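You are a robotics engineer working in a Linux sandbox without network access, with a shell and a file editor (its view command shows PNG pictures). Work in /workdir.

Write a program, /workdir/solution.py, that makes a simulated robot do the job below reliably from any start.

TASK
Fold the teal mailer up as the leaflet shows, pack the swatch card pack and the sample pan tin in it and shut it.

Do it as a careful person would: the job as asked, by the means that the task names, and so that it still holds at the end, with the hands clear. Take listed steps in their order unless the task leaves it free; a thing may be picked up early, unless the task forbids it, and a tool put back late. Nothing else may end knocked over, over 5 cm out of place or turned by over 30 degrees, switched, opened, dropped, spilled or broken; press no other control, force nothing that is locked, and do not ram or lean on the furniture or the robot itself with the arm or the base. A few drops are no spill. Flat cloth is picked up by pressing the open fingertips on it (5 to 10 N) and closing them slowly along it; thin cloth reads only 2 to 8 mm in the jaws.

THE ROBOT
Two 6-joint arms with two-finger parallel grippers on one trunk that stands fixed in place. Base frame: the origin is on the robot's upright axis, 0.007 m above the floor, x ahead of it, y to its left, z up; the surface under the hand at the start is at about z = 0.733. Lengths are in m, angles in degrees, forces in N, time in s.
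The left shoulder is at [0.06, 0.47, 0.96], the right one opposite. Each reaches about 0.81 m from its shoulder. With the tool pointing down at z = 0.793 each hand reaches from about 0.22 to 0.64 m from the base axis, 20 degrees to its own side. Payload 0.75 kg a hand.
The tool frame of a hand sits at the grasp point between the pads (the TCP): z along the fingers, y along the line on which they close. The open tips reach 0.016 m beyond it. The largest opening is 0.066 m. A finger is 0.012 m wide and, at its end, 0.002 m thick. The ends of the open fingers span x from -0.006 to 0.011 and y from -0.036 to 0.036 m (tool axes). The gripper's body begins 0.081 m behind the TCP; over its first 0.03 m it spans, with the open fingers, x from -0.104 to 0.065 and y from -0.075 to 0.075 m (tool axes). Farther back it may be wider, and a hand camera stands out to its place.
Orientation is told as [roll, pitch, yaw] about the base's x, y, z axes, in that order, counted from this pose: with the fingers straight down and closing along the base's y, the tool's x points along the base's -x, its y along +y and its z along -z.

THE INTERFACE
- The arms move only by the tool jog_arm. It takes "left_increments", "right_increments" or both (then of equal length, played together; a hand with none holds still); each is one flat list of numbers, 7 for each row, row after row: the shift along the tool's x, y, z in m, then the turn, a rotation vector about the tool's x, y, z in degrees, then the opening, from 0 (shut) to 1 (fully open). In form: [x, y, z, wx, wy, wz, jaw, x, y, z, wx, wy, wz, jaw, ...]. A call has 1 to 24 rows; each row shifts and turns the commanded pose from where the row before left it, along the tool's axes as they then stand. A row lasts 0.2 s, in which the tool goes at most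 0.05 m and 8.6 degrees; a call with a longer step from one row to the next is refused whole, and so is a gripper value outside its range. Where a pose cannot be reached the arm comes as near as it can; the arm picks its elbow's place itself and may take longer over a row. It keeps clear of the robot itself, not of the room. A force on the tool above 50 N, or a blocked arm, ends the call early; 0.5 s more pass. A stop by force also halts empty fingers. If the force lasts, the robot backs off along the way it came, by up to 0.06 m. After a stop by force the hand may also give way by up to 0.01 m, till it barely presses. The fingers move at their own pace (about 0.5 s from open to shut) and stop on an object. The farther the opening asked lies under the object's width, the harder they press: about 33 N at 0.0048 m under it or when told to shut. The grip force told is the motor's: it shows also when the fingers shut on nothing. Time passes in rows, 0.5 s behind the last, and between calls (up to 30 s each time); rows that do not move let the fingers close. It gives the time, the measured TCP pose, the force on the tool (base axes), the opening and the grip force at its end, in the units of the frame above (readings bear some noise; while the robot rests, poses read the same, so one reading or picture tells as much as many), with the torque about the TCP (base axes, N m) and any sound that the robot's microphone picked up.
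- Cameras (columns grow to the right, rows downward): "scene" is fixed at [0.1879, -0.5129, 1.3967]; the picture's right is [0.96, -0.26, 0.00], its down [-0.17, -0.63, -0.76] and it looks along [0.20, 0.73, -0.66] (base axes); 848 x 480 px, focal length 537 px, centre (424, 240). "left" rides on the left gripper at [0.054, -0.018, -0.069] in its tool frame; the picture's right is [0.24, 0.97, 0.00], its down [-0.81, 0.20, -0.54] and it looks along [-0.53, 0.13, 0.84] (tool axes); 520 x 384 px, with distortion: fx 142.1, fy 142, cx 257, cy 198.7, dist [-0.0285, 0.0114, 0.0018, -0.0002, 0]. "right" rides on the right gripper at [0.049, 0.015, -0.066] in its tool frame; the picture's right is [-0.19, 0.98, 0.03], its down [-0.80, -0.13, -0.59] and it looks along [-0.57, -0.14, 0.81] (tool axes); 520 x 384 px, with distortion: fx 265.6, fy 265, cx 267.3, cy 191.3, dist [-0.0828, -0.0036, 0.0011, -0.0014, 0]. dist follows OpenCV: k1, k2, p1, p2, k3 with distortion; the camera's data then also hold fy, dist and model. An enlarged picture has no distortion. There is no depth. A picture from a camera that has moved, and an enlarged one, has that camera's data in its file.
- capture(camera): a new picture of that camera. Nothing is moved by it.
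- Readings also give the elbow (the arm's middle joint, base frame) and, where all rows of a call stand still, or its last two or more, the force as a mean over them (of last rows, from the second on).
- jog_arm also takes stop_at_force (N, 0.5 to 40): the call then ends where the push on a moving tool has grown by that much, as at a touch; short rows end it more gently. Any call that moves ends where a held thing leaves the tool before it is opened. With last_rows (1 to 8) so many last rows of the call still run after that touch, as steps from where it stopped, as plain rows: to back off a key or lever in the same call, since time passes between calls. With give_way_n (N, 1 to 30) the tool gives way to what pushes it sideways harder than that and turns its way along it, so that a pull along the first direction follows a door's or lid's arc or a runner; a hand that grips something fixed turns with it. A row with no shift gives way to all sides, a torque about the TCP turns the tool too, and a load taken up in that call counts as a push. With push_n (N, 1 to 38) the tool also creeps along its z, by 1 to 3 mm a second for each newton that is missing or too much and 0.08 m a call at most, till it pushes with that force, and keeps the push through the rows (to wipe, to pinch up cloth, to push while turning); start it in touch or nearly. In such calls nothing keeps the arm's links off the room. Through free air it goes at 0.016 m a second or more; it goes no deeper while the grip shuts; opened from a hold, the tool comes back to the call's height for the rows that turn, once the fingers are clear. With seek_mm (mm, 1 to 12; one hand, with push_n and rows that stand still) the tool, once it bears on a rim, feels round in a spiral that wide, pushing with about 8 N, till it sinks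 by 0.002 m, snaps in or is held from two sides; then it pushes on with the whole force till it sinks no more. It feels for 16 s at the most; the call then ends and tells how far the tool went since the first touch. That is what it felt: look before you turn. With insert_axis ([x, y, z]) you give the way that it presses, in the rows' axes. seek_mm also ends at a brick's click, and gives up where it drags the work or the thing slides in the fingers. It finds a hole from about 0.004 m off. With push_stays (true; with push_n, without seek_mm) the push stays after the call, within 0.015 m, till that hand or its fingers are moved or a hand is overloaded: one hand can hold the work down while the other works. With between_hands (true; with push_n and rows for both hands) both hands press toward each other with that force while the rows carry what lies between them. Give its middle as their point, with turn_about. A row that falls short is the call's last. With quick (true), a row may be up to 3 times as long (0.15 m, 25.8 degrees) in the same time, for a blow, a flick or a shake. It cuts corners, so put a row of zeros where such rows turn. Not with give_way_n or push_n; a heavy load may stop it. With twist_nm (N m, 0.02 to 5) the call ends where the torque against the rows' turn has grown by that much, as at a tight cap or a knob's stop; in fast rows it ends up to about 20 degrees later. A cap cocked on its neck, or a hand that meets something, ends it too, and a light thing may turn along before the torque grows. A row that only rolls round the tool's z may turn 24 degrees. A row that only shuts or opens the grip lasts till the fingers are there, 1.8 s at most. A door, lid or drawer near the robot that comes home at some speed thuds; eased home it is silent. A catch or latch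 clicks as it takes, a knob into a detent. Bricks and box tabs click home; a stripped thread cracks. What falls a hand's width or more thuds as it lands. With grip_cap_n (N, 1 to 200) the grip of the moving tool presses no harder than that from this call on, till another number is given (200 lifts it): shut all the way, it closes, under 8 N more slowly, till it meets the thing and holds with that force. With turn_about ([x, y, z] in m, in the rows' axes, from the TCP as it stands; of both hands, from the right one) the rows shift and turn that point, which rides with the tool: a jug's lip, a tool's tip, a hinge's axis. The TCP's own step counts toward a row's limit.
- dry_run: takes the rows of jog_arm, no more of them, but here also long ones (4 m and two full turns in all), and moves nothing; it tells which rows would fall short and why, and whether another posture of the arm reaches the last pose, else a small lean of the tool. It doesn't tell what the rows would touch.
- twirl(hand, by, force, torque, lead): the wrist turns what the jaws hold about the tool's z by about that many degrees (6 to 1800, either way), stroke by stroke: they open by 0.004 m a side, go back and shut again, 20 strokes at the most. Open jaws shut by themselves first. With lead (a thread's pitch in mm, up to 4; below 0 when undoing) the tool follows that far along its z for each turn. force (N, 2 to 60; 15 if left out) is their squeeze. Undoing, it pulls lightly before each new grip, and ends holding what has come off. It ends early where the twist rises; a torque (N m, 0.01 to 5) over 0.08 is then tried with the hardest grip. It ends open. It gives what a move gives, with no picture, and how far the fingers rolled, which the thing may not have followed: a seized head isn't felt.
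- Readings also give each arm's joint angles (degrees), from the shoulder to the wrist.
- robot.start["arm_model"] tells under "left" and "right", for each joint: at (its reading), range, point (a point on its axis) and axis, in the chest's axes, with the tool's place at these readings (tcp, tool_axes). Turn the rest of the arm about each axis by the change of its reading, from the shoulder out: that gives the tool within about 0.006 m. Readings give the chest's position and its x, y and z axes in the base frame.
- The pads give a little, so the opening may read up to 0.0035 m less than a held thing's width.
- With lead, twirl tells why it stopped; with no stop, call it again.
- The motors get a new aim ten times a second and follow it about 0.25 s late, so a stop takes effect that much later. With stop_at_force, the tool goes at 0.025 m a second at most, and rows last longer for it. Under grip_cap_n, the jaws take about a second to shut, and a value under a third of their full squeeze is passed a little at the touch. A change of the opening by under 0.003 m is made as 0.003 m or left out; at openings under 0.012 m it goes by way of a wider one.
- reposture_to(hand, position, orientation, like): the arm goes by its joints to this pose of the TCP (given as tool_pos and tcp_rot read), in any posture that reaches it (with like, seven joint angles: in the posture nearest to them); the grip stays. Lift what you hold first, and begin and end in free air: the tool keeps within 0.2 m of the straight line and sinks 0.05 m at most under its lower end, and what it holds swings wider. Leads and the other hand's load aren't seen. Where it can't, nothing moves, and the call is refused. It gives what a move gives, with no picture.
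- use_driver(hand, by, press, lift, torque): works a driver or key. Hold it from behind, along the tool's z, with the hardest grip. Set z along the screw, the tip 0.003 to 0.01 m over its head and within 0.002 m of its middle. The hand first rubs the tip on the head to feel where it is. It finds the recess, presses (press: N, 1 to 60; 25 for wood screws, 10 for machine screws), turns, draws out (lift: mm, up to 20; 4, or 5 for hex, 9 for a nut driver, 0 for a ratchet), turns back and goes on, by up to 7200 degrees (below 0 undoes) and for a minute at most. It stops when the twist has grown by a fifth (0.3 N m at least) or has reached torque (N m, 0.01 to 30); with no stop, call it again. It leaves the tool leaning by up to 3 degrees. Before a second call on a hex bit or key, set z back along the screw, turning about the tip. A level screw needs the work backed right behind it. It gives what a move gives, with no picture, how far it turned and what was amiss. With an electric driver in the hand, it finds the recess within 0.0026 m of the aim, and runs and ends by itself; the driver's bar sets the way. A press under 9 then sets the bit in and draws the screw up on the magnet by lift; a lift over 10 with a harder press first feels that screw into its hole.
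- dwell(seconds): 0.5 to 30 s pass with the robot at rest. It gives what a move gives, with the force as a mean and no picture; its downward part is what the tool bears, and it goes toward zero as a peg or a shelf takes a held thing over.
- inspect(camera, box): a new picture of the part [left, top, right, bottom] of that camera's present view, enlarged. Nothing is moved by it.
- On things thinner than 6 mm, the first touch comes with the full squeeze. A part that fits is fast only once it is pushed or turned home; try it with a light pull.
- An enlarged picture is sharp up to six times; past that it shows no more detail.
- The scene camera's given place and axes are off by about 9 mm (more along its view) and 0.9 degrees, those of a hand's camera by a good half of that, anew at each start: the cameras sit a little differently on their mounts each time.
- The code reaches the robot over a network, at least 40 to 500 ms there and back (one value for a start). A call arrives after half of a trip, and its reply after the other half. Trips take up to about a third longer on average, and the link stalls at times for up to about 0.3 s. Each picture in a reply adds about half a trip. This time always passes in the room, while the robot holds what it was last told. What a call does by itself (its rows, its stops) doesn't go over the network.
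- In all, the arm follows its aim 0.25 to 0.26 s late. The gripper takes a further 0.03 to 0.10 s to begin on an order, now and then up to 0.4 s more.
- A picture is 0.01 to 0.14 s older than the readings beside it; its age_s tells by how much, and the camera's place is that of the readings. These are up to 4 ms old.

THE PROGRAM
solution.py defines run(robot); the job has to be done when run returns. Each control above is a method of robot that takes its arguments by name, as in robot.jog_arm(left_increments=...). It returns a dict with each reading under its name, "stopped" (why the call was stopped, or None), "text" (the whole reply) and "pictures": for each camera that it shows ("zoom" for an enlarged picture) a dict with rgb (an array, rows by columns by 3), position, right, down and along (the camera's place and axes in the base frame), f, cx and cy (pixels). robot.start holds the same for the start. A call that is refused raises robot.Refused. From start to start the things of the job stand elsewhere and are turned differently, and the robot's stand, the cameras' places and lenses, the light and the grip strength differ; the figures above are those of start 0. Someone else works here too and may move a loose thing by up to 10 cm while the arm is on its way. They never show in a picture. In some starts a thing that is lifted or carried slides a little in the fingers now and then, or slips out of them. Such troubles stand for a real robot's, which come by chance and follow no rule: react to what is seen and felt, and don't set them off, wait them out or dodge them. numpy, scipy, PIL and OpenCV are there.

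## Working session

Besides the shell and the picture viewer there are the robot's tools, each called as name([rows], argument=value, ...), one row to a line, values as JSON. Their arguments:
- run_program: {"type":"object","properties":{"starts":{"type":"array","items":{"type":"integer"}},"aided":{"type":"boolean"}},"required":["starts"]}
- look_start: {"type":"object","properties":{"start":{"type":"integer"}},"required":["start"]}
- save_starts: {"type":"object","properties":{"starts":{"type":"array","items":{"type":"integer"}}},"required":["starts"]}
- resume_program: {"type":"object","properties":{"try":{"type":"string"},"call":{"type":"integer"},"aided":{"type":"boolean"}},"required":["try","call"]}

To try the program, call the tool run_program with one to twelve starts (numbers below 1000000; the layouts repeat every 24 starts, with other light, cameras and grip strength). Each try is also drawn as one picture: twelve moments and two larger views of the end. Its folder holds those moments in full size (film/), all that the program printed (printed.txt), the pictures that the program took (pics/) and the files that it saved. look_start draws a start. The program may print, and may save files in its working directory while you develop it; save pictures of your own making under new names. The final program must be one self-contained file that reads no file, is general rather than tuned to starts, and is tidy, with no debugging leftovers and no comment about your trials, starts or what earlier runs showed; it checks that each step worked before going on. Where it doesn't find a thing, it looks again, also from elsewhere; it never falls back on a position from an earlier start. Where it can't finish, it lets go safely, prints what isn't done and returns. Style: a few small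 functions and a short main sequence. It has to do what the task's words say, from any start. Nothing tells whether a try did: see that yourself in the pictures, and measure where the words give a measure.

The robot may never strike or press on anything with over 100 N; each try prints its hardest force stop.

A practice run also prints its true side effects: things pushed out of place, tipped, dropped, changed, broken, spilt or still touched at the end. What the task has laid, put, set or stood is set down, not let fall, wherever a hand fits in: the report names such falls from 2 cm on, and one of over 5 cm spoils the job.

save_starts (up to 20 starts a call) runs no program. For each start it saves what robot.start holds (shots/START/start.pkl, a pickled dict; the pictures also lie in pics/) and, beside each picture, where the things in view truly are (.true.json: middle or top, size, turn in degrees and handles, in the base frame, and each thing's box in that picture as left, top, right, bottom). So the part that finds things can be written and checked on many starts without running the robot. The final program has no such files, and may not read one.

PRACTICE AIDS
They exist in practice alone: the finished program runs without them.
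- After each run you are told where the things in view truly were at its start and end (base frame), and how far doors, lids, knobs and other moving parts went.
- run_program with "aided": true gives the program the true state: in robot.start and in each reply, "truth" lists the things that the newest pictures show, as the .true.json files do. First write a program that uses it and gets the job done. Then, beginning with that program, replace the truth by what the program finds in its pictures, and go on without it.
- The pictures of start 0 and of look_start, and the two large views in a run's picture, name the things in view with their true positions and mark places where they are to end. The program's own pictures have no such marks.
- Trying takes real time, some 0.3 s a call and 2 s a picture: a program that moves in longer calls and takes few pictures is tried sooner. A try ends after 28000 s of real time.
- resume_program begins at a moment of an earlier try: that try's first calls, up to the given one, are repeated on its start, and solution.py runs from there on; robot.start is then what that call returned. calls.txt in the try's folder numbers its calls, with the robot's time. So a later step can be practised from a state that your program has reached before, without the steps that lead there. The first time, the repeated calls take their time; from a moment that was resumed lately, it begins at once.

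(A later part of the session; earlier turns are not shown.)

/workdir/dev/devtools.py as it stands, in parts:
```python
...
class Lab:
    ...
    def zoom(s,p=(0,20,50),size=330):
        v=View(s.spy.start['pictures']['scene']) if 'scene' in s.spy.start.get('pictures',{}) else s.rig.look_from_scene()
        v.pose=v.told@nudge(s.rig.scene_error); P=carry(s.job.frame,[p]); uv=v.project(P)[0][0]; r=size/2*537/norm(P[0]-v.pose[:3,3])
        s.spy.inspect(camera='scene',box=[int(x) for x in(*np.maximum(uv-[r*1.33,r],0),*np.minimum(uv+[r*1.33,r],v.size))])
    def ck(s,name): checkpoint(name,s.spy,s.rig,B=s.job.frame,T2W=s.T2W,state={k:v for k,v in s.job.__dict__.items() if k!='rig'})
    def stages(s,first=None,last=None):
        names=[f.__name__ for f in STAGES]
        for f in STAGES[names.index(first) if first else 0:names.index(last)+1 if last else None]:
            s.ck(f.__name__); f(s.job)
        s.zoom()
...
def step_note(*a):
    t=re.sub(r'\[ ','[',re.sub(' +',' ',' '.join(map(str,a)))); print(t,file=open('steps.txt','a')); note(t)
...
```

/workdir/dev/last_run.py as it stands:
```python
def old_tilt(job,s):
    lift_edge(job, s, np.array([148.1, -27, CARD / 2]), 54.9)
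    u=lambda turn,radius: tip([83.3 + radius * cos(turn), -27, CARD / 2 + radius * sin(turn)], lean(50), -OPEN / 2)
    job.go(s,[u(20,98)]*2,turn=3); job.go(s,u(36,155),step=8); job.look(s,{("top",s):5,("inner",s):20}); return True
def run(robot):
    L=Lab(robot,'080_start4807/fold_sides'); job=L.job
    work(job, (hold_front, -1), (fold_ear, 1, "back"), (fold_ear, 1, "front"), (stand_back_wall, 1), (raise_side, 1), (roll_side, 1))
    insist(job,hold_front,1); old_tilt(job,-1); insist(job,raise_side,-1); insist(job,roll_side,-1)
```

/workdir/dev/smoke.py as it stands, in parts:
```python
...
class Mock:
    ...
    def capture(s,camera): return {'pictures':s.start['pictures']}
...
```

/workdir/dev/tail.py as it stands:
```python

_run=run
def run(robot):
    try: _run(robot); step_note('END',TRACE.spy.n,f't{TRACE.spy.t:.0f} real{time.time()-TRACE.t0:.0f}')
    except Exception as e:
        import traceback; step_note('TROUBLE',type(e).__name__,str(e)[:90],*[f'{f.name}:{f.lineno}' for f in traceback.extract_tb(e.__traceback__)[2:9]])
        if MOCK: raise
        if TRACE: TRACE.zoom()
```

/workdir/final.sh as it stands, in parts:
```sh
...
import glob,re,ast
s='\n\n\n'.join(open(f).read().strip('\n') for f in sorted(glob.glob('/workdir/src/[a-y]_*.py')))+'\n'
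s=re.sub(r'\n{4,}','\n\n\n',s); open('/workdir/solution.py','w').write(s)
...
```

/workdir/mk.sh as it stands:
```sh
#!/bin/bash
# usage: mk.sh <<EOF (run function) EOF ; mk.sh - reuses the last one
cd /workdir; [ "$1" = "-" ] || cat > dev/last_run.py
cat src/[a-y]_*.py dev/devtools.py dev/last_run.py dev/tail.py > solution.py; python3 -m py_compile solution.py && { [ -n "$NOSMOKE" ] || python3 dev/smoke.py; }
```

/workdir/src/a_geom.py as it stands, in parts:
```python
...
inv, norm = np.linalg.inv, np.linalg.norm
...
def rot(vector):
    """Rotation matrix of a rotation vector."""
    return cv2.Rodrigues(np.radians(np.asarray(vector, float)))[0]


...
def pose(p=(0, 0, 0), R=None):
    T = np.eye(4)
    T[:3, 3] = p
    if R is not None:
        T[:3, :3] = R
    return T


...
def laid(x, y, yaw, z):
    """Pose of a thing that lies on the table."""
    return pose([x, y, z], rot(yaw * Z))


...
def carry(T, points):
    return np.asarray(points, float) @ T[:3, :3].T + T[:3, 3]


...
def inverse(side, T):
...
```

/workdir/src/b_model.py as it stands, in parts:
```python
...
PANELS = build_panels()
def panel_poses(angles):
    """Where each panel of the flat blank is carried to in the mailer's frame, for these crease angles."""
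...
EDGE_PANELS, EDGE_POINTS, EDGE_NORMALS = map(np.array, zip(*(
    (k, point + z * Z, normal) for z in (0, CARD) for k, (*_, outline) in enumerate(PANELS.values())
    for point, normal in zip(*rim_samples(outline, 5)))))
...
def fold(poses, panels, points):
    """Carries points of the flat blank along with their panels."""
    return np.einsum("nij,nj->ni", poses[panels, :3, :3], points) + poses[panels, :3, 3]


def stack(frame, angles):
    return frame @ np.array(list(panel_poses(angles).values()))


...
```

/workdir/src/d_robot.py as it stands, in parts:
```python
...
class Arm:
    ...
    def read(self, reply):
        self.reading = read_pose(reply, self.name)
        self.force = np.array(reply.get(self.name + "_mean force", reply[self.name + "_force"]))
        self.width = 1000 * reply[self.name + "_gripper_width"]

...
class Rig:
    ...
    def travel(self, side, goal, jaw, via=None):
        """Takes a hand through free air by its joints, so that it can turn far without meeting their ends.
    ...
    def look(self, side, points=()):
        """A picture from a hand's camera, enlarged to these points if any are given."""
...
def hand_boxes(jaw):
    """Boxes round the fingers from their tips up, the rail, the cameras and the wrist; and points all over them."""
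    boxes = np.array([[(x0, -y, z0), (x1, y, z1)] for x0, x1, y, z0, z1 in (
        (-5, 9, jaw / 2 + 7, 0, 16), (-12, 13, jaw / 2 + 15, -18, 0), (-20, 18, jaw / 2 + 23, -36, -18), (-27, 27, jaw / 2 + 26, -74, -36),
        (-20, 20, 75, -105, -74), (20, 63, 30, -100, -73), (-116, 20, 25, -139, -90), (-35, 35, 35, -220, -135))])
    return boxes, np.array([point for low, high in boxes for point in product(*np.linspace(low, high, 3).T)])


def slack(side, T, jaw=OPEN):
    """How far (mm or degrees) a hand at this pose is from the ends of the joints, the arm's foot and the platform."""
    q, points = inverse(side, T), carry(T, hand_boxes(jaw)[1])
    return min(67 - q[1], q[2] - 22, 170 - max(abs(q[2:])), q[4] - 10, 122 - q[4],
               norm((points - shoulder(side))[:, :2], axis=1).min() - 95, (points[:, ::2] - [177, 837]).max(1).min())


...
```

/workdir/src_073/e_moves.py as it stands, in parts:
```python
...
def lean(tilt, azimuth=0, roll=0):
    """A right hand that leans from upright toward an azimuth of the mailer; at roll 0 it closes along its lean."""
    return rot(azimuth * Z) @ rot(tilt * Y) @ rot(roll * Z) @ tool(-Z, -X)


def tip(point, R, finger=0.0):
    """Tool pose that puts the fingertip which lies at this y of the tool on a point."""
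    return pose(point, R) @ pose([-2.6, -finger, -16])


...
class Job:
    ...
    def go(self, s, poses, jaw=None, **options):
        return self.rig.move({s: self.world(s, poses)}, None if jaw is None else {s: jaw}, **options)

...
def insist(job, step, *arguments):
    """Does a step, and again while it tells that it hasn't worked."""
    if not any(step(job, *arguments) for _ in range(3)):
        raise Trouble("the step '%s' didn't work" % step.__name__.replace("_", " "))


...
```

```bash
cd /workdir && ./lx 080 48016 473 562 150
```

```text
476 [stand_back_wall] R(135 108 70) e(-1 1 0) F(2 -9 3) w0 box(0 -1 0 y-1 t0) 
477 R(70 89 37) e(1 -1 0) F(4 -9 4) w0 box(0 -1 0 y-1 t0) 
478 R(70 89 37) e(0 1 0) F(3 -9 4) w0 box(1 -2 0 y-1 t0) Rwin=-1 back=75
479 R(135 108 70) e(1 0 -5) F(-3 10 -7) w0 box(1 -2 0 y-1 t0) 
482 R(129 15 215) e(0 2 1) F(3 -7 0) w66 box(1 -2 0 y-1 t0) 
486 R(135 108 70) e(1 0 -1) F(2 -7 3) w0 box(0 -1 0 y0 t0) 
487 R(70 89 37) e(-1 -2 -2) F(3 -8 5) w0 box(0 -1 0 y0 t0) 
488 R(70 89 37) e(0 0 -1) F(2 -9 4) w0 box(1 -3 0 y-1 t0) 
489 R(135 108 70) e(0 1 -4) F(-3 10 -6) w0 box(1 -2 0 y-1 t0) 
492 R(129 15 215) e(-1 1 0) F(3 -7 0) w66 box(1 -2 0 y-1 t0) 
496 R(135 108 70) e(2 0 -2) F(2 -9 3) w0 box(0 -1 0 y0 t0) 
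497 R(70 89 37) e(0 0 1) F(4 -8 5) w0 box(0 -1 0 y0 t0) 
498 R(70 89 37) e(0 1 0) F(3 -9 4) w0 box(0 -2 0 y0 t0) 
499 R(135 108 70) e(-1 -2 -4) F(-3 9 -7) w0 box(0 -2 0 y0 t0) 
502 R(129 15 215) e(1 1 1) F(3 -8 0) w66 box(0 -1 0 y0 t0) 
504 [free_hands] R(131 16 216) e(1 1 1) F(3 -7 -1) w66 box(0 -1 0 y0 t0) 
505 R(396 -99 261) e(2 0 0) F(-2 6 1) w66 box(0 -1 0 y0 t0) 
506 [let_go] L(-22 -53 43) e(1 1 3) F(-2 -3 -2) w2 box(-1 0 1 y0 t1) 
507 L(-22 -53 43) e(1 1 4) F(-1 -2 -2) w50 box(-1 1 0 y0 t0) 
508 L(-137 -74 103) e(1 0 1) F(4 5 -4) w50 box(-1 1 0 y0 t0) 
510 L(-240 -10 110) e(0 2 0) F(-1 -3 1) w66 box(-1 1 0 y0 t0) 
511 [work] R(396 -99 261) e(1 -1 0) F(-1 5 -1) w66 box(-1 1 0 y0 t0) 
512 L(-404 -92 261) e(0 -1 0) F(2 7 1) w66 box(-1 1 0 y0 t0) 
514 R(226 -62 284) e(-4 0 -1) F(5 -4 -2) w66 L(-234 -58 284) e(2 -1 -3) F(-5 -4 -3) w66 box(-1 1 0 y0 t0) 
517 R(226 -68 284) e(-2 0 0) F(4 -5 -3) w66 L(-234 -64 284) e(1 0 0) F(-5 -6 -4) w66 box(-1 1 0 y0 t0) 
520 R(226 -74 287) e(-2 2 -1) F(5 -7 -3) w66 L(-234 -70 287) e(0 1 -1) F(-5 -8 -4) w66 box(-1 1 0 y0 t0) 
523 R(396 -99 261) e(-2 1 2) F(-3 7 3) w66 L(-404 -92 261) e(-1 0 0) F(2 7 3) w66 box(-1 1 0 y0 t0) 
525 R(129 15 215) e(-2 0 0) F(3 -7 -1) w66 box(-1 -2 0 y0 t0) 
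528 [hold_front] L(-133 24 218) e(-1 0 0) F(1 -1 -5) w66 box(0 -1 0 y0 t0) 
532 L(-137 -74 103) e(1 1 -1) F(4 7 -4) w56 box(0 -1 0 y0 t0) 
533 L(-22 -55 78) e(-1 0 -1) F(-6 -6 2) w56 box(0 -1 0 y0 t0) 
534 L(-22 -53 43) e(0 1 -1) F(-6 -5 4) w56 box(0 -1 0 y0 t0) 
535 L(-22 -53 43) e(0 2 -1) F(-6 -5 3) w56 box(0 -1 0 y0 t0) 
536 L(-22 -53 43) e(1 -1 1) F(-5 -5 2) w56 box(0 -1 0 y0 t0) 
537 L(-22 -53 43) e(-1 1 0) F(-6 -4 3) w56 box(0 -1 0 y0 t0) 
538 L(-22 -53 43) e(-1 2 0) F(-5 -5 4) w2 box(0 1 0 y0 t0) 
539 L(-22 -53 37) e(1 2 6) F(-3 -1 10) w2 box(2 2 0 y0 t0) 
540 R(129 15 215) e(-1 0 -3) F(-4 10 -1) w66 box(2 3 0 y0 t0) 
544 [stand_back_wall] R(135 108 70) e(0 0 -2) F(2 -8 3) w0 box(0 0 0 y0 t0) 
545 R(70 89 37) e(-1 -1 3) F(4 -8 4) w0 box(0 0 0 y0 t0) 
546 R(70 89 37) e(0 1 2) F(3 -8 6) w0 box(-1 -1 0 y1 t0) back=66
547 R(135 108 70) e(1 -2 -5) F(-4 9 -7) w0 box(-1 -1 0 y1 t0) 
550 R(129 15 215) e(1 2 2) F(3 -7 0) w66 box(-1 -1 0 y1 t0) 
554 R(135 108 70) e(-1 0 -1) F(2 -9 4) w0 box(0 -1 0 y0 t0) 
555 R(70 89 37) e(0 0 -1) F(4 -8 2) w0 box(0 -1 0 y0 t0) 
556 R(70 89 37) e(0 -1 -1) F(3 -9 4) w0 box(1 -1 0 y-1 t0) back=87
557 R(135 108 70) e(0 -1 -3) F(-2 9 -6) w0 box(1 -1 0 y-1 t0) 
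560 R(129 15 215) e(2 1 1) F(2 -7 0) w66 box(1 -1 0 y-1 t0) 
562 [lift_edge] R(175 -27 60) e(-3 -1 -1) F(4 -4 2) w66 box(0 -1 0 y0 t0) 
```

```bash
cd /workdir && ./mk.sh <<'E'
def probe(job,s,top,back,step):
    def at(angle, gap=0.0):
        return tip(carry(panel_poses({"back": angle})["back"], [70, 98, -gap]), lean(64, 16, 190))
    job.travel(s, at(70, 22) @ pose(-75 * Z), 0)
    job.go(s, at(70, 22))
    for a in (75,80,85,89,top): job.go(s, at(a), step=3)
    for a in back: job.go(s, at(a), step=step)
    job.go(s, at(70, 22), step=5)
    job.go(s, at(70, 22) @ pose(-75 * Z))
    job.look(s, {"back": 84})
def run(robot):
    if robot.start['t']>1200 and robot.start['t']<1240:
        L=Lab(robot,'080_start48016/fold_sides'); job=L.job
        insist(job,hold_front,-1); insist(job,fold_ear,1,"back"); insist(job,fold_ear,1,"front"); L.ck('back')
        probe(job,1,92,(88,84,80,75),1); L.zoom()
    else:
        L=Lab(robot,'080_start4807/fold_sides'); L.stages('fold_sides','fold_sides')
E
grep CK runs/080_start4807/steps.txt
```

```text
smoke ok 212
CK fold_walls 32 t91
CK fold_sides 336 t949
```

resume_program(try="080_start4807", call=336, aided=true)

```text
start 4807: the program ran to its end; ended at 1710 s after 204 calls; force stops 0; side effects: none; picture: runs/082_start4807/film.png
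truly, at the start (base frame, m): teal mailer middle [0.362, 0.011, 0.744], turned -96.0 degrees; swatch card pack middle [0.258, -0.29, 0.751], turned 25.0 degrees; teal mailer inside top [0.366, 0.011, 0.746], turned -96.0 degrees; sample pan tin middle [0.347, 0.31, 0.752], turned -67.0 degrees; teal mailer left inner wall middle [0.381, 0.186, 0.744], turned to -0.0 degrees (shut 90.0, open 0.0); teal mailer left wall top middle [0.378, 0.155, 0.744], turned to -0.0 degrees (shut 90.0, open 0.0); teal mailer right outer wall middle [0.35, -0.101, 0.744], turned to -0.0 degrees (shut 90.0, open 0.0); teal mailer right wall top middle [0.346, -0.133, 0.744], turned to -0.0 degrees (shut 90.0, open 0.0); teal mailer left outer wall middle [0.374, 0.123, 0.744], turned to -0.0 degrees (shut 90.0, open 0.0); teal mailer right front ear middle [0.272, -0.082, 0.744], turned to -0.0 degrees (shut 90.0, open 0.0); teal mailer right inner wall middle [0.343, -0.164, 0.744], turned to -0.0 degrees (shut 90.0, open 0.0); teal mailer left front ear middle [0.294, 0.121, 0.744], turned to -0.0 degrees (shut 90.0, open 0.0); teal mailer right back ear middle [0.43, -0.099, 0.744], turned to 0.0 degrees (shut 90.0, open 0.0); teal mailer left back ear middle [0.452, 0.104, 0.744], turned to 0.0 degrees (shut 90.0, open 0.0); teal mailer front wall middle [0.282, 0.02, 0.744], turned to 0.0 degrees (shut 90.0, open 0.0); teal mailer back wall middle [0.442, 0.002, 0.744], turned to -0.0 degrees (shut 90.0, open 0.0)
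truly, at the end (base frame, m): teal mailer middle [0.37, 0.004, 0.744], turned -91.0 degrees; swatch card pack middle [0.258, -0.29, 0.751], turned 25.0 degrees; teal mailer inside top [0.374, 0.004, 0.746], turned -91.0 degrees; sample pan tin middle [0.311, 0.373, 0.752], turned -15.0 degrees; teal mailer left lid wing middle [0.424, 0.096, 0.852], turned to 0.0 degrees (shut 90.0, open 0.0); teal mailer tuck flap middle [0.423, 0.003, 0.927], turned to -0.0 degrees (shut 90.0, open 0.0); teal mailer right lid wing middle [0.42, -0.091, 0.852], turned to 0.2 degrees (shut 90.0, open 0.0); teal mailer left wall top middle [0.371, 0.084, 0.802], turned to 93.8 degrees (shut 90.0, open 0.0); teal mailer right wall top middle [0.368, -0.076, 0.802], turned to 92.7 degrees (shut 90.0, open 0.0); teal mailer lid middle [0.422, 0.003, 0.852], turned to -0.1 degrees (shut 90.0, open 0.0); teal mailer right outer wall middle [0.368, -0.08, 0.773], turned to 89.5 degrees (shut 90.0, open 0.0); teal mailer right front ear middle [0.338, -0.076, 0.772], turned to 89.4 degrees (shut 90.0, open 0.0); teal mailer right inner wall middle [0.368, -0.073, 0.774], turned to 86.6 degrees (shut 90.0, open 0.0); teal mailer right back ear middle [0.397, -0.077, 0.772], turned to 89.4 degrees (shut 90.0, open 0.0); teal mailer left outer wall middle [0.371, 0.087, 0.773], turned to 89.5 degrees (shut 90.0, open 0.0); teal mailer left inner wall middle [0.371, 0.08, 0.774], turned to 85.4 degrees (shut 90.0, open 0.0)
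truly, parts that move: teal mailer left inner wall turns from 90 (shut) to 0 (open) degrees: -0 at the start, -0 to 110.1 on the way, 85.4 at the end; teal mailer left wall top turns from 90 (shut) to 0 (open) degrees: -0 at the start, -0 to 98.1 on the way, 93.8 at the end; teal mailer right outer wall turns from 90 (shut) to 0 (open) degrees: -0 at the start, -0 to 90.6 on the way, 89.5 at the end; teal mailer right wall top turns from 90 (shut) to 0 (open) degrees: -0 at the start, -0 to 93.2 on the way, 92.7 at the end; teal mailer left outer wall turns from 90 (shut) to 0 (open) degrees: -0 at the start, -0.1 to 90.5 on the way, 89.5 at the end; teal mailer right front ear turns from 90 (shut) to 0 (open) degrees: -0 at the start, -11.2 to 147.7 on the way, 89.4 at the end; teal mailer right inner wall turns from 90 (shut) to 0 (open) degrees: -0 at the start, -0 to 109.6 on the way, 86.6 at the end; teal mailer left front ear turns from 90 (shut) to 0 (open) degrees: -0 at the start, -0 to 90.7 on the way, 89.4 at the end
```

```bash
cd /workdir && cut -c1-150 runs/082_start4807/steps.txt; grep -n -A22 'lift_edge' runs/082_start4807/log.txt | cut -d- -f2- | cut -c1-140 | tail -50
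```

```text
CK fold_sides 337 t950
339 work L q88 front=74 back=72 Rfe=-11 Rbe=-10 Lfe=84 Lbe=81
350 work R q90 front=89
360 work R q91 back=68 Rbe=85
370 work R q91 Rfe=88
380 work R q90 back=86
400 work R q91/92 Rout=51 Rinn=19(+3)
 !! 435 heard: click
442 roll_side R q91/91 Rbe=89(-4) Rout=90 Rtop=80(+11) Rinn=99
450 roll_side R q91/92 back=88 Rtop=93(-44) Rinn=86(-24)
457 work R q90
469 work L q89
492 work L q88/70 d [2 0 0] Lbe=85 Lout=51 Ltop=1(+16) Linn=23(-17)
 !! 514 heard: click
521 roll_side L q85/86 d [2 0 0] Lfe=89(-4) Lbe=89(-4) Lout=90 Ltop=80(-30) Linn=99(-37)
533 roll_side L q88/79 d [2 0 0] Lfe=89(-4) Lbe=89(-4) Ltop=94(-4) Linn=85(+13)
END 540 t1709 real1290
27 60) e(-2 2 1) F(4 -4 2) w66 box(0 0 0 y0 t0) 
382 R(175 -27 17) e(0 -2 -2) F(-1 2 3) w66 box(0 0 0 y0 t0) 
383 R(175 -27 17) e(0 -1 0) F(-1 3 3) w66 box(0 0 0 y0 t0) 
384 R(175 -27 10) e(0 -1 0) F(-1 2 3) w66 box(0 0 0 y0 t0) 
385 R(175 -27 8) e(0 -1 2) F(1 0 9) w66 box(0 0 0 y0 t0) 
386 R(175 -27 6) e(0 0 4) F(6 -4 19) w66 box(0 0 0 y0 t0) 
387 R(175 -27 8) e(0 -1 1) F(-2 2 -2) w66 box(0 0 0 y0 t0) 
388 R(160 -30 9) e(12 4 1) F(21 -9 13) w66 box(0 0 0 y0 t0) 
389 R(160 -30 13) e(11 3 -4) F(12 0 -5) w66 box(0 0 0 y0 t0) 
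390 R(147 -29 44) e(3 3 2) F(4 1 -3) w66 box(0 0 0 y0 t0) Rinn=35 Rtop=15
392 [raise_side] R(154 -27 60) e(1 -1 -1) F(-1 1 2) w66 box(0 0 0 y0 t0) Rinn=27 Rout=7 Rtop=6
394 R(32 -27 119) e(1 0 1) F(7 -5 2) w66 box(0 0 0 y0 t0) Rfe=90 Rinn=34 Rout=90 Rtop=11
396 R(134 -27 94) e(0 -2 0) F(0 1 4) w66 box(0 0 0 y0 t0) Rfe=88 Rinn=19 Rout=51 Rtop=1
397 R(187 -27 118) e(1 -2 -1) F(-4 5 -5) w66 box(0 0 0 y0 t0) 
399 R(130 17 216) e(0 -1 1) F(3 -6 -1) w66 box(0 0 0 y0 t0) 
# 400 work R q91/92 Rout=51 Rinn=19(+3)
402 [crease_top] R(190 0 60) e(0 -2 -1) F(0 1 3) w0 box(1 0 0 y0 t0) 
403 R(150 0 40) e(-1 1 1) F(4 -5 3) w0 box(1 0 0 y0 t0) 
404 R(150 0 40) e(-1 0 0) F(3 -4 3) w0 box(1 0 0 y0 t0) 
406 R(81 0 72) e(2 2 1) F(6 -3 4) w0 box(1 0 0 y0 t0) Rbe=90 Rfe=90 Rout=90 Rtop=3
407 R(68 0 53) e(-2 3 7) F(3 -3 6) w0 box(1 0 0 y0 t0) Rinn=30 Rtop=80
409 R(145 0 50) e(0 -1 -1) F(-1 1 3) w0 box(1 0 0 y0 t0) Rbe=85 Rfe=88 Rinn=19 Rout=46 Rtop=49
411 [roll_inner] R(69 -12 73) e(1 0 -1) F(6 -5 4) w66 box(1 0 0 y0 t0) Rbe=89 Rout=88 back=84
-
175 -27 60) e(-1 -2 -1) F(-1 -1 3) w66 box(0 0 0 y0 t0) 
471 L(-175 -27 17) e(0 -1 0) F(0 1 4) w66 box(0 0 0 y0 t0) 
472 L(-175 -27 10) e(-1 -2 -1) F(0 -1 5) w66 box(0 0 0 y0 t0) 
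473 L(-175 -27 8) e(-1 -2 1) F(-3 0 7) w66 box(0 0 0 y0 t0) 
474 L(-175 -27 6) e(-1 -2 3) F(-6 -4 15) w66 box(0 0 0 y0 t0) 
475 L(-175 -27 7) e(-1 -2 2) F(-1 0 4) w66 box(0 0 0 y0 t0) 
476 L(-159 -30 8) e(-12 4 1) F(-22 -9 14) w66 box(0 0 0 y0 t0) 
477 L(-159 -30 12) e(-12 4 -3) F(-16 -1 -4) w66 box(0 0 0 y0 t0) 
478 L(-147 -29 44) e(-12 3 2) F(-18 -6 8) w66 box(0 0 0 y0 t0) Linn=32 Ltop=8
480 [raise_side] L(-181 -29 49) e(0 -1 0) F(5 6 -3) w66 box(0 0 0 y0 t0) Linn=22 Ltop=1
481 L(-190 -27 31) e(0 -1 -1) F(2 1 3) w66 box(0 0 0 y0 t0) 
482 L(-190 -27 31) e(0 1 0) F(1 2 2) w66 box(0 0 0 y0 t0) 
483 L(-162 -27 44) e(0 1 -1) F(-2 0 -5) w66 box(0 0 0 y0 t0) Linn=23 Lout=2
484 L(-154 -27 60) e(-1 1 -1) F(-1 0 -7) w66 box(0 0 0 y0 t0) Linn=29 Lout=8 Ltop=4
486 L(-32 -27 119) e(1 3 3) F(-5 -5 4) w66 box(0 0 0 y0 t0) Lfe=90 Linn=38 Lout=49 Ltop=9
488 L(-134 -27 94) e(0 1 1) F(1 1 3) w66 box(0 0 0 y0 t0) Lbe=85 Lfe=86 Linn=23 Lout=51 Ltop=1
489 L(-187 -27 118) e(0 1 0) F(3 6 -4) w66 box(0 0 0 y0 t0) 
491 L(-126 3 212) e(-2 2 2) F(-3 -7 0) w66 box(0 0 0 y0 t0) 
# 492 work L q88/70 d [2 0 0] Lbe=85 Lout=51 Ltop=1(+16) Linn=23(-17)
494 [crease_top] L(-190 0 60) e(0 -1 -1) F(1 1 3) w0 box(-2 0 1 y0 t0) 
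495 L(-150 0 40) e(1 1 2) F(-2 -5 4) w0 box(-2 0 1 y0 t0) 
496 L(-150 0 40) e(1 1 1) F(-2 -5 3) w0 box(-2 0 1 y0 t0) 
497 L(-150 0 40) e(1 0 0) F(-3 -4 3) w0 box(-2 0 1 y0 t0) 
```

resume_program(try="080_start48016", call=440, aided=true)

```text
start 48016: the program ran to its end; ended at 1429 s after 55 calls; force stops 0; side effects: post box front is still touched; picture: runs/083_start48016/film.png
truly, at the start (base frame, m): teal mailer middle [0.315, 0.061, 0.736], turned -80.0 degrees; swatch card pack middle [0.42, -0.205, 0.742], turned 81.0 degrees; teal mailer inside top [0.319, 0.062, 0.737], turned -80.0 degrees; sample pan tin middle [0.36, 0.409, 0.744], turned 168.0 degrees; teal mailer left lid wing middle [0.457, 0.18, 0.736], turned to 0.0 degrees (shut 90.0, open 0.0); teal mailer left back ear middle [0.375, 0.176, 0.736], turned to 0.0 degrees (shut 90.0, open 0.0); teal mailer right outer wall middle [0.334, -0.05, 0.736], turned to -0.0 degrees (shut 90.0, open 0.0); teal mailer right wall top middle [0.339, -0.081, 0.736], turned to -0.0 degrees (shut 90.0, open 0.0); teal mailer right inner wall middle [0.345, -0.112, 0.736], turned to -0.0 degrees (shut 90.0, open 0.0); teal mailer right back ear middle [0.41, -0.026, 0.736], turned to 0.0 degrees (shut 90.0, open 0.0); teal mailer left inner wall middle [0.285, 0.235, 0.736], turned to -0.0 degrees (shut 90.0, open 0.0); teal mailer left wall top middle [0.29, 0.204, 0.736], turned to -0.0 degrees (shut 90.0, open 0.0); teal mailer right front ear middle [0.254, -0.053, 0.736], turned to -0.0 degrees (shut 90.0, open 0.0); teal mailer left outer wall middle [0.296, 0.172, 0.736], turned to -0.0 degrees (shut 90.0, open 0.0); teal mailer lid middle [0.472, 0.088, 0.736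], turned to -0.0 degrees (shut 90.0, open 0.0); teal mailer back wall middle [0.394, 0.075, 0.736], turned to -0.0 degrees (shut 90.0, open 0.0)
truly, at the end (base frame, m): teal mailer middle [0.394, 0.0, 0.736], turned -89.0 degrees; swatch card pack middle [0.474, -0.21, 0.742], turned -84.0 degrees; teal mailer inside top [0.398, 0.0, 0.737], turned -89.0 degrees; sample pan tin middle [0.36, 0.409, 0.744], turned 168.0 degrees; teal mailer front wall middle [0.341, -0.001, 0.764], turned to 87.4 degrees (shut 90.0, open 0.0); teal mailer left front ear middle [0.362, 0.081, 0.764], turned to 84.6 degrees (shut 90.0, open 0.0); teal mailer left back ear middle [0.429, 0.084, 0.768], turned to 80.3 degrees (shut 90.0, open 0.0); teal mailer left outer wall middle [0.391, 0.112, 0.736], turned to 0.6 degrees (shut 90.0, open 0.0); teal mailer right front ear middle [0.365, -0.081, 0.764], turned to 89.6 degrees (shut 90.0, open 0.0); teal mailer back wall middle [0.452, 0.001, 0.764], turned to 75.7 degrees (shut 90.0, open 0.0); teal mailer left wall top middle [0.391, 0.145, 0.736], turned to -0.0 degrees (shut 90.0, open 0.0); teal mailer right lid wing middle [0.474, -0.091, 0.84], turned to -1.1 degrees (shut 90.0, open 0.0); teal mailer lid middle [0.472, 0.002, 0.84], turned to -0.2 degrees (shut 90.0, open 0.0); teal mailer right back ear middle [0.432, -0.081, 0.768], turned to 84.9 degrees (shut 90.0, open 0.0); teal mailer left lid wing middle [0.47, 0.095, 0.841], turned to 0.0 degrees (shut 90.0, open 0.0); teal mailer left inner wall middle [0.39, 0.176, 0.737], turned to -0.0 degrees (shut 90.0, open 0.0)
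truly, parts that move: teal mailer left lid wing turns from 90 (shut) to 0 (open) degrees: 0 at the start, 0 to 0 on the way, 0 at the end; teal mailer left back ear turns from 90 (shut) to 0 (open) degrees: 0 at the start, -24.5 to 134.9 on the way, 80.3 at the end; teal mailer right outer wall turns from 90 (shut) to 0 (open) degrees: -0 at the start, -0 to 3.5 on the way, 0.1 at the end; teal mailer right wall top turns from 90 (shut) to 0 (open) degrees: -0 at the start, -0.2 to 0.4 on the way, -0.2 at the end; teal mailer right inner wall turns from 90 (shut) to 0 (open) degrees: -0 at the start, -0 to -0 on the way, 0 at the end; teal mailer right back ear turns from 90 (shut) to 0 (open) degrees: 0 at the start, -28.1 to 142.1 on the way, 84.9 at the end; teal mailer left inner wall turns from 90 (shut) to 0 (open) degrees: -0 at the start, -0 to -0 on the way, -0 at the end; teal mailer left wall top turns from 90 (shut) to 0 (open) degrees: -0 at the start, -0 to -0 on the way, -0 at the end
```

```bash
cd /workdir && cut -c1-150 runs/083_start48016/steps.txt; tail -22 runs/083_start48016/log.txt | cut -c1-140; ls runs/083_start48016/pics | tail -4; grep -n -B2 -A25 'overbend_wall' runs/080_start48016/log.txt | cut -d- -f2- | cut -c1-140 | sed -n 24,62p
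```

```text
442 run L q91 front=74 back=73 Rfe=-19 Rbe=-14 Lfe=85 Lbe=80
453 run R q90 front=88
463 run R q89 back=69 Rbe=85
473 run R q90 Rfe=90
CK back 474 t1374
493 run R q91 back=76
END 495 t1425 real351
469 R(105 -24 35) e(0 -1 -1) F(-4 5 -6) w0 box(0 0 0 y0 t0) Rfe=90
470 R(140 -21 63) e(-1 -2 -2) F(-3 6 -6) w0 box(0 0 0 y0 t0) 
472 R(129 15 215) e(-1 1 3) F(3 -7 0) w66 box(0 0 0 y0 t0) 
# 473 run R q90 Rfe=90
474 [checkpoint] R(130 13 215) e(0 1 2) F(2 -5 0) w66 L(-24 -58 37) e(3 4 7) F(-5 -3 7) w2 box(0 -1 0 y0 t0) 
# CK back 474 t1374
477 [probe] R(135 108 70) e(-1 1 0) F(2 -9 4) w0 box(0 -1 0 y0 t0) 
478 R(70 89 37) e(0 0 -1) F(3 -9 4) w0 box(0 -1 0 y0 t0) 
479 R(70 65 46) e(3 2 -3) F(-2 11 -6) w0 box(2 -3 0 y-2 t0) back=75
480 R(70 61 47) e(4 3 -3) F(-1 12 -5) w0 box(3 -4 0 y-2 t0) back=77
481 R(70 57 48) e(5 4 -2) F(-1 13 -5) w0 box(3 -5 0 y-3 t0) front=89
482 R(70 54 48) e(6 5 -2) F(0 13 -4) w0 box(4 -5 0 y-3 t0) back=79
483 R(70 51 48) e(7 6 -2) F(0 12 -5) w0 box(4 -6 0 y-4 t1) Rwin=-2
484 R(70 55 48) e(5 5 -1) F(6 -5 4) w0 box(3 -5 1 y-3 t2) 
485 R(70 58 48) e(4 3 -1) F(4 -7 4) w0 box(3 -5 1 y-3 t1) back=78
486 R(70 61 47) e(3 2 -1) F(5 -6 4) w0 box(3 -4 1 y-2 t1) 
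487 R(70 65 46) e(2 1 -1) F(3 -8 4) w0 box(2 -3 1 y-2 t1) back=76
488 R(70 89 37) e(1 1 -1) F(3 -9 4) w0 box(1 -2 0 y-1 t0) front=87
489 R(135 108 70) e(1 -2 -5) F(-3 10 -6) w0 box(1 -2 0 y-1 t0) 
492 R(129 15 215) e(2 3 -2) F(3 -7 0) w66 box(1 -2 0 y-1 t0) 
# 493 run R q91 back=76
# END 495 t1425 real351
556_scene.json
556_scene.png
557_zoom.json
557_zoom.png
407 L(-97 19 24) e(-1 3 6) F(1 4 8) w3 box(-1 -3 0 y0 t0) 
409 L(-98 54 40) e(-1 -1 0) F(-4 -9 3) w2 box(-1 -1 0 y0 t0) Lbe=-8 Rbe=-14
410 L(-98 54 40) e(-1 -1 0) F(0 -1 1) w24 box(-1 -1 0 y0 t0) Lbe=-4
411 L(-137 60 70) e(0 -1 0) F(4 8 -5) w24 box(-1 -1 0 y0 t0) 
413 L(-133 24 218) e(-2 1 1) F(0 -1 -5) w66 box(-1 -1 0 y0 t0) back=86
```

```bash
cd /workdir && ./mk.sh <<'E'
def probe(L,s,x,h,tilt,az,roll,pics=False):
    job=L.job
    def at(angle, gap=0.0):
        return tip(carry(panel_poses({"back": angle})["back"], [x, h, -gap]), lean(tilt, az, roll))
    step_note('probe',x,h,tilt,az,roll)
    job.travel(s, at(70, 22) @ pose(-75 * Z), 0)
    job.go(s, at(70, 22))
    for a in (75,84,92): job.go(s, at(a), step=5)
    if pics: L.zoom((60,60,60),200); L.spy.capture(camera='right'); L.spy.capture(camera='left')
    job.go(s, at(70, 22), step=5)
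    job.go(s, at(70, 22) @ pose(-75 * Z))
def run(robot):
    L=Lab(robot,'083_start48016/back'); job=L.job
    probe(L,1,70,98,64,16,190,True)
E
```

```text
smoke ok 9
```

resume_program(try="083_start48016", call=474, aided=true)

```text
start 48016: the program ran to its end; ended at 1403 s after 13 calls; force stops 0; side effects: post box front is still touched; picture: runs/084_start48016/film.png
truly, at the start (base frame, m): teal mailer middle [0.315, 0.061, 0.736], turned -80.0 degrees; swatch card pack middle [0.42, -0.205, 0.742], turned 81.0 degrees; teal mailer inside top [0.319, 0.062, 0.737], turned -80.0 degrees; sample pan tin middle [0.36, 0.409, 0.744], turned 168.0 degrees; teal mailer left lid wing middle [0.457, 0.18, 0.736], turned to 0.0 degrees (shut 90.0, open 0.0); teal mailer left back ear middle [0.375, 0.176, 0.736], turned to 0.0 degrees (shut 90.0, open 0.0); teal mailer right outer wall middle [0.334, -0.05, 0.736], turned to -0.0 degrees (shut 90.0, open 0.0); teal mailer right wall top middle [0.339, -0.081, 0.736], turned to -0.0 degrees (shut 90.0, open 0.0); teal mailer right inner wall middle [0.345, -0.112, 0.736], turned to -0.0 degrees (shut 90.0, open 0.0); teal mailer right back ear middle [0.41, -0.026, 0.736], turned to 0.0 degrees (shut 90.0, open 0.0); teal mailer left inner wall middle [0.285, 0.235, 0.736], turned to -0.0 degrees (shut 90.0, open 0.0); teal mailer left wall top middle [0.29, 0.204, 0.736], turned to -0.0 degrees (shut 90.0, open 0.0); teal mailer right front ear middle [0.254, -0.053, 0.736], turned to -0.0 degrees (shut 90.0, open 0.0); teal mailer left outer wall middle [0.296, 0.172, 0.736], turned to -0.0 degrees (shut 90.0, open 0.0); teal mailer lid middle [0.472, 0.088, 0.736], turned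 to -0.0 degrees (shut 90.0, open 0.0); teal mailer back wall middle [0.394, 0.075, 0.736], turned to -0.0 degrees (shut 90.0, open 0.0)
truly, at the end (base frame, m): teal mailer middle [0.393, -0.001, 0.736], turned -89.0 degrees; swatch card pack middle [0.472, -0.212, 0.742], turned -83.0 degrees; teal mailer inside top [0.397, -0.001, 0.737], turned -89.0 degrees; sample pan tin middle [0.36, 0.409, 0.744], turned 168.0 degrees; teal mailer front wall middle [0.34, -0.001, 0.764], turned to 87.5 degrees (shut 90.0, open 0.0); teal mailer right lid wing middle [0.47, -0.093, 0.841], turned to -1.5 degrees (shut 90.0, open 0.0); teal mailer left back ear middle [0.428, 0.083, 0.768], turned to 80.3 degrees (shut 90.0, open 0.0); teal mailer right back ear middle [0.429, -0.082, 0.768], turned to 84.9 degrees (shut 90.0, open 0.0); teal mailer left outer wall middle [0.392, 0.112, 0.736], turned to 0.6 degrees (shut 90.0, open 0.0); teal mailer right front ear middle [0.363, -0.081, 0.764], turned to 89.6 degrees (shut 90.0, open 0.0); teal mailer back wall middle [0.451, 0.0, 0.764], turned to 77.1 degrees (shut 90.0, open 0.0); teal mailer right wall top middle [0.394, -0.146, 0.736], turned to -0.3 degrees (shut 90.0, open 0.0); teal mailer left wall top middle [0.391, 0.144, 0.736], turned to -0.0 degrees (shut 90.0, open 0.0); teal mailer right inner wall middle [0.395, -0.177, 0.736], turned to 0.0 degrees (shut 90.0, open 0.0); teal mailer right outer wall middle [0.394, -0.113, 0.736], turned to 0.1 degrees (shut 90.0, open 0.0); teal mailer lid middle [0.469, 0.0, 0.841], turned to -0.3 degrees (shut 90.0, open 0.0)
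truly, parts that move: teal mailer left lid wing turns from 90 (shut) to 0 (open) degrees: 0 at the start, 0 to 0 on the way, 0 at the end; teal mailer left back ear turns from 90 (shut) to 0 (open) degrees: 0 at the start, 0 to 80.4 on the way, 80.3 at the end; teal mailer right outer wall turns from 90 (shut) to 0 (open) degrees: -0 at the start, -0 to 0.3 on the way, 0.1 at the end; teal mailer right wall top turns from 90 (shut) to 0 (open) degrees: -0 at the start, -0.3 to 0.4 on the way, -0.3 at the end; teal mailer right inner wall turns from 90 (shut) to 0 (open) degrees: -0 at the start, -0 to -0 on the way, 0 at the end; teal mailer right back ear turns from 90 (shut) to 0 (open) degrees: 0 at the start, -13.8 to 142.1 on the way, 84.9 at the end; teal mailer left inner wall turns from 90 (shut) to 0 (open) degrees: -0 at the start, -0 to -0 on the way, -0 at the end; teal mailer left wall top turns from 90 (shut) to 0 (open) degrees: -0 at the start, -0 to -0 on the way, -0 at the end
```

```bash
cd /workdir && tail -9 runs/084_start48016/log.txt | cut -c1-140; ls runs/084_start48016/pics | tail -8; python - <<'P'
import cv2,glob,numpy as np
p=sorted(glob.glob('runs/084_start48016/pics/*.png'),key=lambda p:int(p.split('/')[-1].split('_')[0]))[-3:]
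cv2.imwrite('/tmp/a.png',np.hstack([cv2.resize(cv2.imread(x),(600,450)) for x in p[:2]]))
P
```

```text
# probe 70 98 64 16 190
477 [probe] R(135 108 70) e(-1 1 0) F(2 -9 3) w0 box(0 -1 0 y0 t0) Lbe=80 Lfe=85 Rbe=85 Rfe=90 back=69 front=87
478 R(70 89 37) e(0 1 -1) F(4 -8 6) w0 box(0 -1 0 y0 t0) 
479 R(70 65 46) e(3 2 -3) F(-3 11 -6) w0 box(2 -3 0 y-2 t0) back=76
480 R(70 58 48) e(5 3 -2) F(-1 12 -6) w0 box(3 -5 0 y-3 t1) Rwin=-2 back=78 front=89
481 R(70 51 48) e(6 5 -2) F(0 13 -4) w0 box(4 -6 1 y-4 t1) back=80
486 R(70 89 37) e(1 -1 -1) F(3 -9 2) w0 box(2 -3 0 y-2 t0) back=77 front=88
487 R(135 108 70) e(1 -2 -4) F(-3 11 -6) w0 box(2 -3 0 y-1 t0) 
# END 487 t1402 real50
545_scene.json
545_scene.png
546_zoom.json
546_zoom.png
547_right.json
547_right.png
548_left.json
548_left.png
```

View /tmp/a.png

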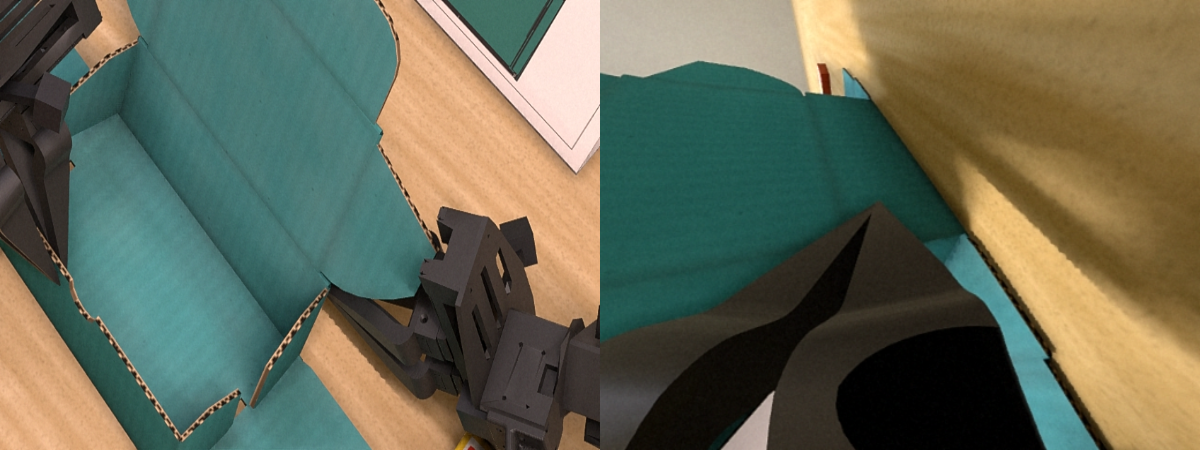

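```bash
cd /workdir && grep -n "WORKPLACE\|LOW_HANDS" src/*.py | cut -c1-200; sed -n '/^LOW_HANDS/,/folding/p' src/k_place.py; grep -n "^def \|^PANELS\|^[A-Z_]* =" src/b_model.py | cut -c1-150; sed -n '/^def cloud/,/^$/p' src/b_model.py
```

```text
src/k_place.py:3:WORKPLACE = (378, -20, -91), (388, 8, -89)  # between these x, y and yaw both hands reach all of the mailer
src/k_place.py:6:LOW_HANDS = np.vstack([plane_grid(np.arange(*xs, 6), np.arange(*ys, 6), 0).reshape(-1, 3) for xs, ys in (
src/k_place.py:24:        away = distance_to(np.vstack([swept, carry(place, LOW_HANDS)]))
src/l_holds.py:30:    job.frame = laid(*np.clip(place_of(job.frame), *WORKPLACE), job.frame[2, 3])
LOW_HANDS = np.vstack([plane_grid(np.arange(*xs, 6), np.arange(*ys, 6), 0).reshape(-1, 3) for xs, ys in (
    ((-276, 128), (-140, 152)), ((-345, 346), (-36, 25)), ((140, 179), (122, 181)))])  # where they pass low while folding
3:CARD = 3.0
6:def build_panels():
34:PANELS = build_panels()
37:def panel_poses(angles):
46:def inside(outline, points):
52:def on_blank(points):
56:def rim_samples(outline, pitch):
67:def blank_rim():
76:def draw_blank():
84:BLANK = draw_blank()
87:def panel_at(points):
100:def fold(poses, panels, points):
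105:def stack(frame, angles):
109:def cloud(frame, angles, inset=0):
114:def cast(poses, rays):
127:def visible_edges(poses):
def cloud(frame, angles, inset=0):
    """Points along the edges of all panels."""
    return fold(stack(frame, angles), EDGE_PANELS[::5], (EDGE_POINTS - inset * EDGE_NORMALS)[::5])
```

```bash
cd /workdir && cat > dev/t_back.py <<'P'
import glob
exec('\n'.join(open(f).read() for f in sorted(glob.glob('/workdir/src/[a-y]_*.py'))))
def clear(T,P):
    Q=carry(inv(T),P); best=99
    for lo,hi in hand_boxes(0)[0]:
        d=np.maximum(lo-Q,Q-hi); best=min(best,(norm(np.maximum(d,0),axis=1)+np.minimum(d.max(1),0)).min())
    return best
names=list(PANELS); wing=EDGE_PANELS==names.index(("wing",1))
for x,h,tilt,az,roll in [(70,98,64,16,190),(70,98,64,24,190),(70,98,64,30,190),(70,98,64,30,200),(70,98,64,30,180),(70,90,64,24,190),(70,90,70,24,190),(70,98,58,30,190),(70,98,64,36,190),(73,98,64,26,190),(70,98,64,24,120),(70,98,64,24,90),(70,98,64,24,0),(70,98,64,30,0),(70,98,64,24,270)]:
    at=lambda a,gap=0.: tip(carry(panel_poses({"back": a})["back"], [x, h, -gap]), lean(tilt, az, roll))
    cl=[clear(at(a),fold(stack(np.eye(4),{"back":a}),EDGE_PANELS[wing],EDGE_POINTS[wing])) for a in (66,75,90)]
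    way=[at(70,22)@pose(-75*Z),at(70,22),at(75),at(92)]
    sl=[min(slack(1,laid(px,py,yaw,z)@T,0) for px in (378,398) for py in (-20,8) for yaw in (-93,-87) for z in (733,750)) for T in way]
    pts=np.vstack([carry(T,hand_boxes(0)[1]) for T in way]); low=pts[pts[:,2]<30]
    print((x,h,tilt,az,roll),'wing',np.round(cl),'slack',np.round(sl),'minz',pts[:,2].min().round(),low.min(0).round() if len(low) else '',low.max(0).round() if len(low) else '', inverse(1,laid(390,0,-90,740)@way[1]).round())
P
python dev/t_back.py
```

```text
(70, 98, 64, 16, 190) wing [-9. -8. -7.] slack [ 8.  3.  8. 10.] minz 7.0 [75. 74.  7.] [210. 157.  30.] [ 24.  59.  72.  74.  68. 135.]
(70, 98, 64, 24, 190) wing [-9. -8. -6.] slack [-1. -4.  3.  6.] minz 7.0 [76. 85.  7.] [204. 174.  30.] [ 24.  64.  61.  68.  76. 139.]
(70, 98, 64, 30, 190) wing [-9. -7. -4.] slack [-18. -11.  -2.   2.] minz 7.0 [76. 86.  7.] [198. 186.  30.] [ 24.  68.  51.  64.  82. 142.]
(70, 98, 64, 30, 200) wing [-9. -7. -3.] slack [-18. -12.  -2.   1.] minz 6.0 [76. 62.  6.] [228. 187.  30.] [ 24.  68.  50.  64.  83. 132.]
(70, 98, 64, 30, 180) wing [-9. -7. -5.] slack [-18. -11.  -2.   2.] minz 9.0 [160.  89.   9.] [204. 175.  27.] [ 24.  68.  51.  64.  82. 152.]
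(70, 90, 64, 24, 190) wing [-8. -5. -1.] slack [-1. -4.  2.  5.] minz -1.0 [69. 61. -1.] [204. 171.  30.] [ 24.  64.  61.  68.  75. 138.]
(70, 90, 70, 24, 190) wing [-4. -1.  3.] slack [-6. -8. -1.  2.] minz -13.0 [ 69.  31. -13.] [266. 193.  30.] [ 23.  67.  59.  73.  79. 135.]
(70, 98, 58, 30, 190) wing [-13.  -9.  -7.] slack [-8. -7.  1.  4.] minz 19.0 [154. 102.  19.] [188. 173.  30.] [ 25.  65.  53.  59.  79. 144.]
(70, 98, 64, 36, 190) wing [-8. -6. -3.] slack [-18. -21.  -9.  -4.] minz 7.0 [77. 87.  7.] [191. 196.  30.] [ 24.  75.  37.  62.  90. 146.]
(73, 98, 64, 26, 190) wing [-7. -6. -3.] slack [-4. -6.  2.  5.] minz 7.0 [79. 85.  7.] [205. 178.  30.] [ 24.  65.  58.  67.  78. 139.]
(70, 98, 64, 24, 120) wing [-12.  -8.  -3.] slack [-1. -4.  3.  6.] minz 16.0 [75. 80. 16.] [190. 159.  30.] [  24.   64.   60.   68.   76. -151.]
(70, 98, 64, 24, 90) wing [-12.  -8.  -6.] slack [-1. -4.  3.  6.] minz 22.0 [155. 105.  22.] [191. 165.  28.] [  24.   64.   60.   68.   76. -121.]
(70, 98, 64, 24, 0) wing [-9. -8. -3.] slack [-3. -5.  2.  5.] minz 9.0 [165.  82.   9.] [206. 168.  27.] [ 24.  65.  58.  68.  76. -30.]
(70, 98, 64, 30, 0) wing [-9. -6. -2.] slack [-18. -15.  -3.   0.] minz 9.0 [157.  93.   9.] [201. 180.  27.] [ 24.  70.  48.  64.  83. -27.]
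(70, 98, 64, 24, 270) wing [-7. -5. -1.] slack [-2. -5.  2.  5.] minz -23.0 [194.  88. -23.] [296. 209.  21.] [24. 64. 59. 68. 76. 59.]
```

```bash
cd /workdir && cat > dev/t_back.py <<'P'
import glob
exec('\n'.join(open(f).read() for f in sorted(glob.glob('/workdir/src/[a-y]_*.py'))))
def clear(T,P,which):
    Q=carry(inv(T),P); best=99
    for lo,hi in hand_boxes(0)[0][which]:
        d=np.maximum(lo-Q,Q-hi); best=min(best,(norm(np.maximum(d,0),axis=1)+np.minimum(d.max(1),0)).min())
    return best
def pts(a): return fold(stack(np.eye(4),{"back":a,"front":88,("back ear",1):85,("front ear",1):88}),EDGE_PANELS,EDGE_POINTS)
print(pts(90)[EDGE_PANELS==list(PANELS).index(("wing",1))].max(0))
for x,h,tilt,az,roll,co in [(70,98,64,16,190,0),(70,98,64,16,170,0),(70,98,64,16,150,0),(70,98,64,16,150,1),(70,98,64,16,135,0),(70,98,64,16,120,0),(70,98,64,16,105,0),(70,98,64,16,90,0),(70,98,68,16,135,0),(70,98,68,16,120,0),(70,98,68,14,150,0),(70,94,68,14,135,0),(70,98,64,16,210,0),(72,98,68,16,150,0),(72,98,68,16,165,0)]:
    at=lambda a,gap=0.: tip(carry(panel_poses({"back": a})["back"], [x, h, -gap]), rot(co*(a-70)*X)@lean(tilt, az, roll))
    way=[at(70,22)@pose(-75*Z),at(70,22),at(75),at(92)]
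    c0=[clear(way[1],pts(a),slice(4,8)) for a in (60,66,72)]
    c1=[clear(at(a),pts(a),slice(4,8)) for a in (70,80,90)]
    c2=[clear(way[1],pts(a),slice(0,4)) for a in (60,66,72)]
    sl=[min(slack(1,laid(px,py,yaw,z)@T,0) for px in (378,398) for py in (-20,8) for yaw in (-93,-87) for z in (733,750)) for T in way]
    P=np.vstack([carry(T,hand_boxes(0)[1]) for T in way]); low=P[P[:,2]<24]
    i=lambda v:np.round(v).astype(int)
    print((x,h,tilt,az,roll,co),'body',i(c0),i(c1),'fing',i(c2),'slack',i(sl),'minz',i(P[:,2].min()),*((i(low.min(0)),i(low.max(0))) if len(low) else ''), i(inverse(1,laid(390,0,-90,740)@way[1])[3:]))
P
python dev/t_back.py
```

```text
[120.5   53.   151.84]
(70, 98, 64, 16, 190, 0) body [6 6 6] [5 6 9] fing [-7 -3  1] slack [ 8  3  8 10] minz 7 [169  74   7] [210 153  24] [ 74  68 135]
(70, 98, 64, 16, 170, 0) body [5 6 6] [4 6 9] fing [-7 -6 -2] slack [ 8  3  8 10] minz 8 [179  62   8] [206 133  23] [ 74  68 155]
(70, 98, 64, 16, 150, 0) body [ 5  6 16] [ 4  7 18] fing [-9 -7  2] slack [ -9 -10  -7  -5] minz 10 [185  61  10] [198 103  21] [ 74  68 175]
(70, 98, 64, 16, 150, 1) body [ 5  6 16] [4 4 4] fing [-9 -7  2] slack [ -9 -10  -1  17] minz 10 [185  77  10] [198 103  20] [ 74  68 175]
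(70, 98, 64, 16, 135, 0) body [ 5 14 24] [ 4 14 22] fing [-11  -4   3] slack [ -7  -7 -10 -10] minz 18 [168  81  18] [187 140  19] [  74   68 -170]
(70, 98, 64, 16, 120, 0) body [11 19 22] [11 18 24] fing [-10  -4   3] slack [8 3 5 3] minz 16 [174 124  16] [186 127  22] [  74   68 -155]
(70, 98, 64, 16, 105, 0) body [15 21 22] [15 19 24] fing [-9 -4  2] slack [ 8  3  8 10] minz 17 [167 107  17] [190 134  24] [  74   68 -139]
(70, 98, 64, 16, 90, 0) body [17 21 22] [16 20 22] fing [-9 -4 -2] slack [ 7  2  8 10] minz 22 [164  90  22] [181 148  22] [  74   68 -124]
(70, 98, 68, 16, 135, 0) body [ 9 19 27] [ 9 18 18] fing [-8 -2  6] slack [-10 -10 -10 -10] minz 10 [129  42  10] [213 146  24] [  78   70 -172]
(70, 98, 68, 16, 120, 0) body [16 24 26] [16 23 28] fing [-7  0  7] slack [5 1 2 0] minz 8 [160  64   8] [196 147  22] [  78   70 -157]
(70, 98, 68, 14, 150, 0) body [ 9 10 19] [ 8 11 15] fing [-7 -5  2] slack [-7 -7 -3 -1] minz 3 [161  39   3] [212 154  23] [ 80  68 171]
(70, 94, 68, 14, 135, 0) body [ 8 18 21] [ 8 13 16] fing [-6 -2  6] slack [-10 -10 -10 -10] minz 7 [92 38  7] [212 141  23] [  80   68 -174]
(70, 98, 64, 16, 210, 0) body [ 5 10  7] [5 9 9] fing [-7 -1  5] slack [ 7  2  8 10] minz 8 [166   1   8] [242 158  24] [ 74  68 115]
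(72, 98, 68, 16, 150, 0) body [10 12 22] [ 9 13 16] fing [-8 -5  3] slack [-8 -8 -4 -2] minz 3 [161  43   3] [214 157  23] [ 78  70 172]
(72, 98, 68, 16, 165, 0) body [10 11 13] [ 9 12 16] fing [-6 -4  0] slack [5 1 6 9] minz 0 [181  42   0] [215 126  24] [ 78  70 157]
```

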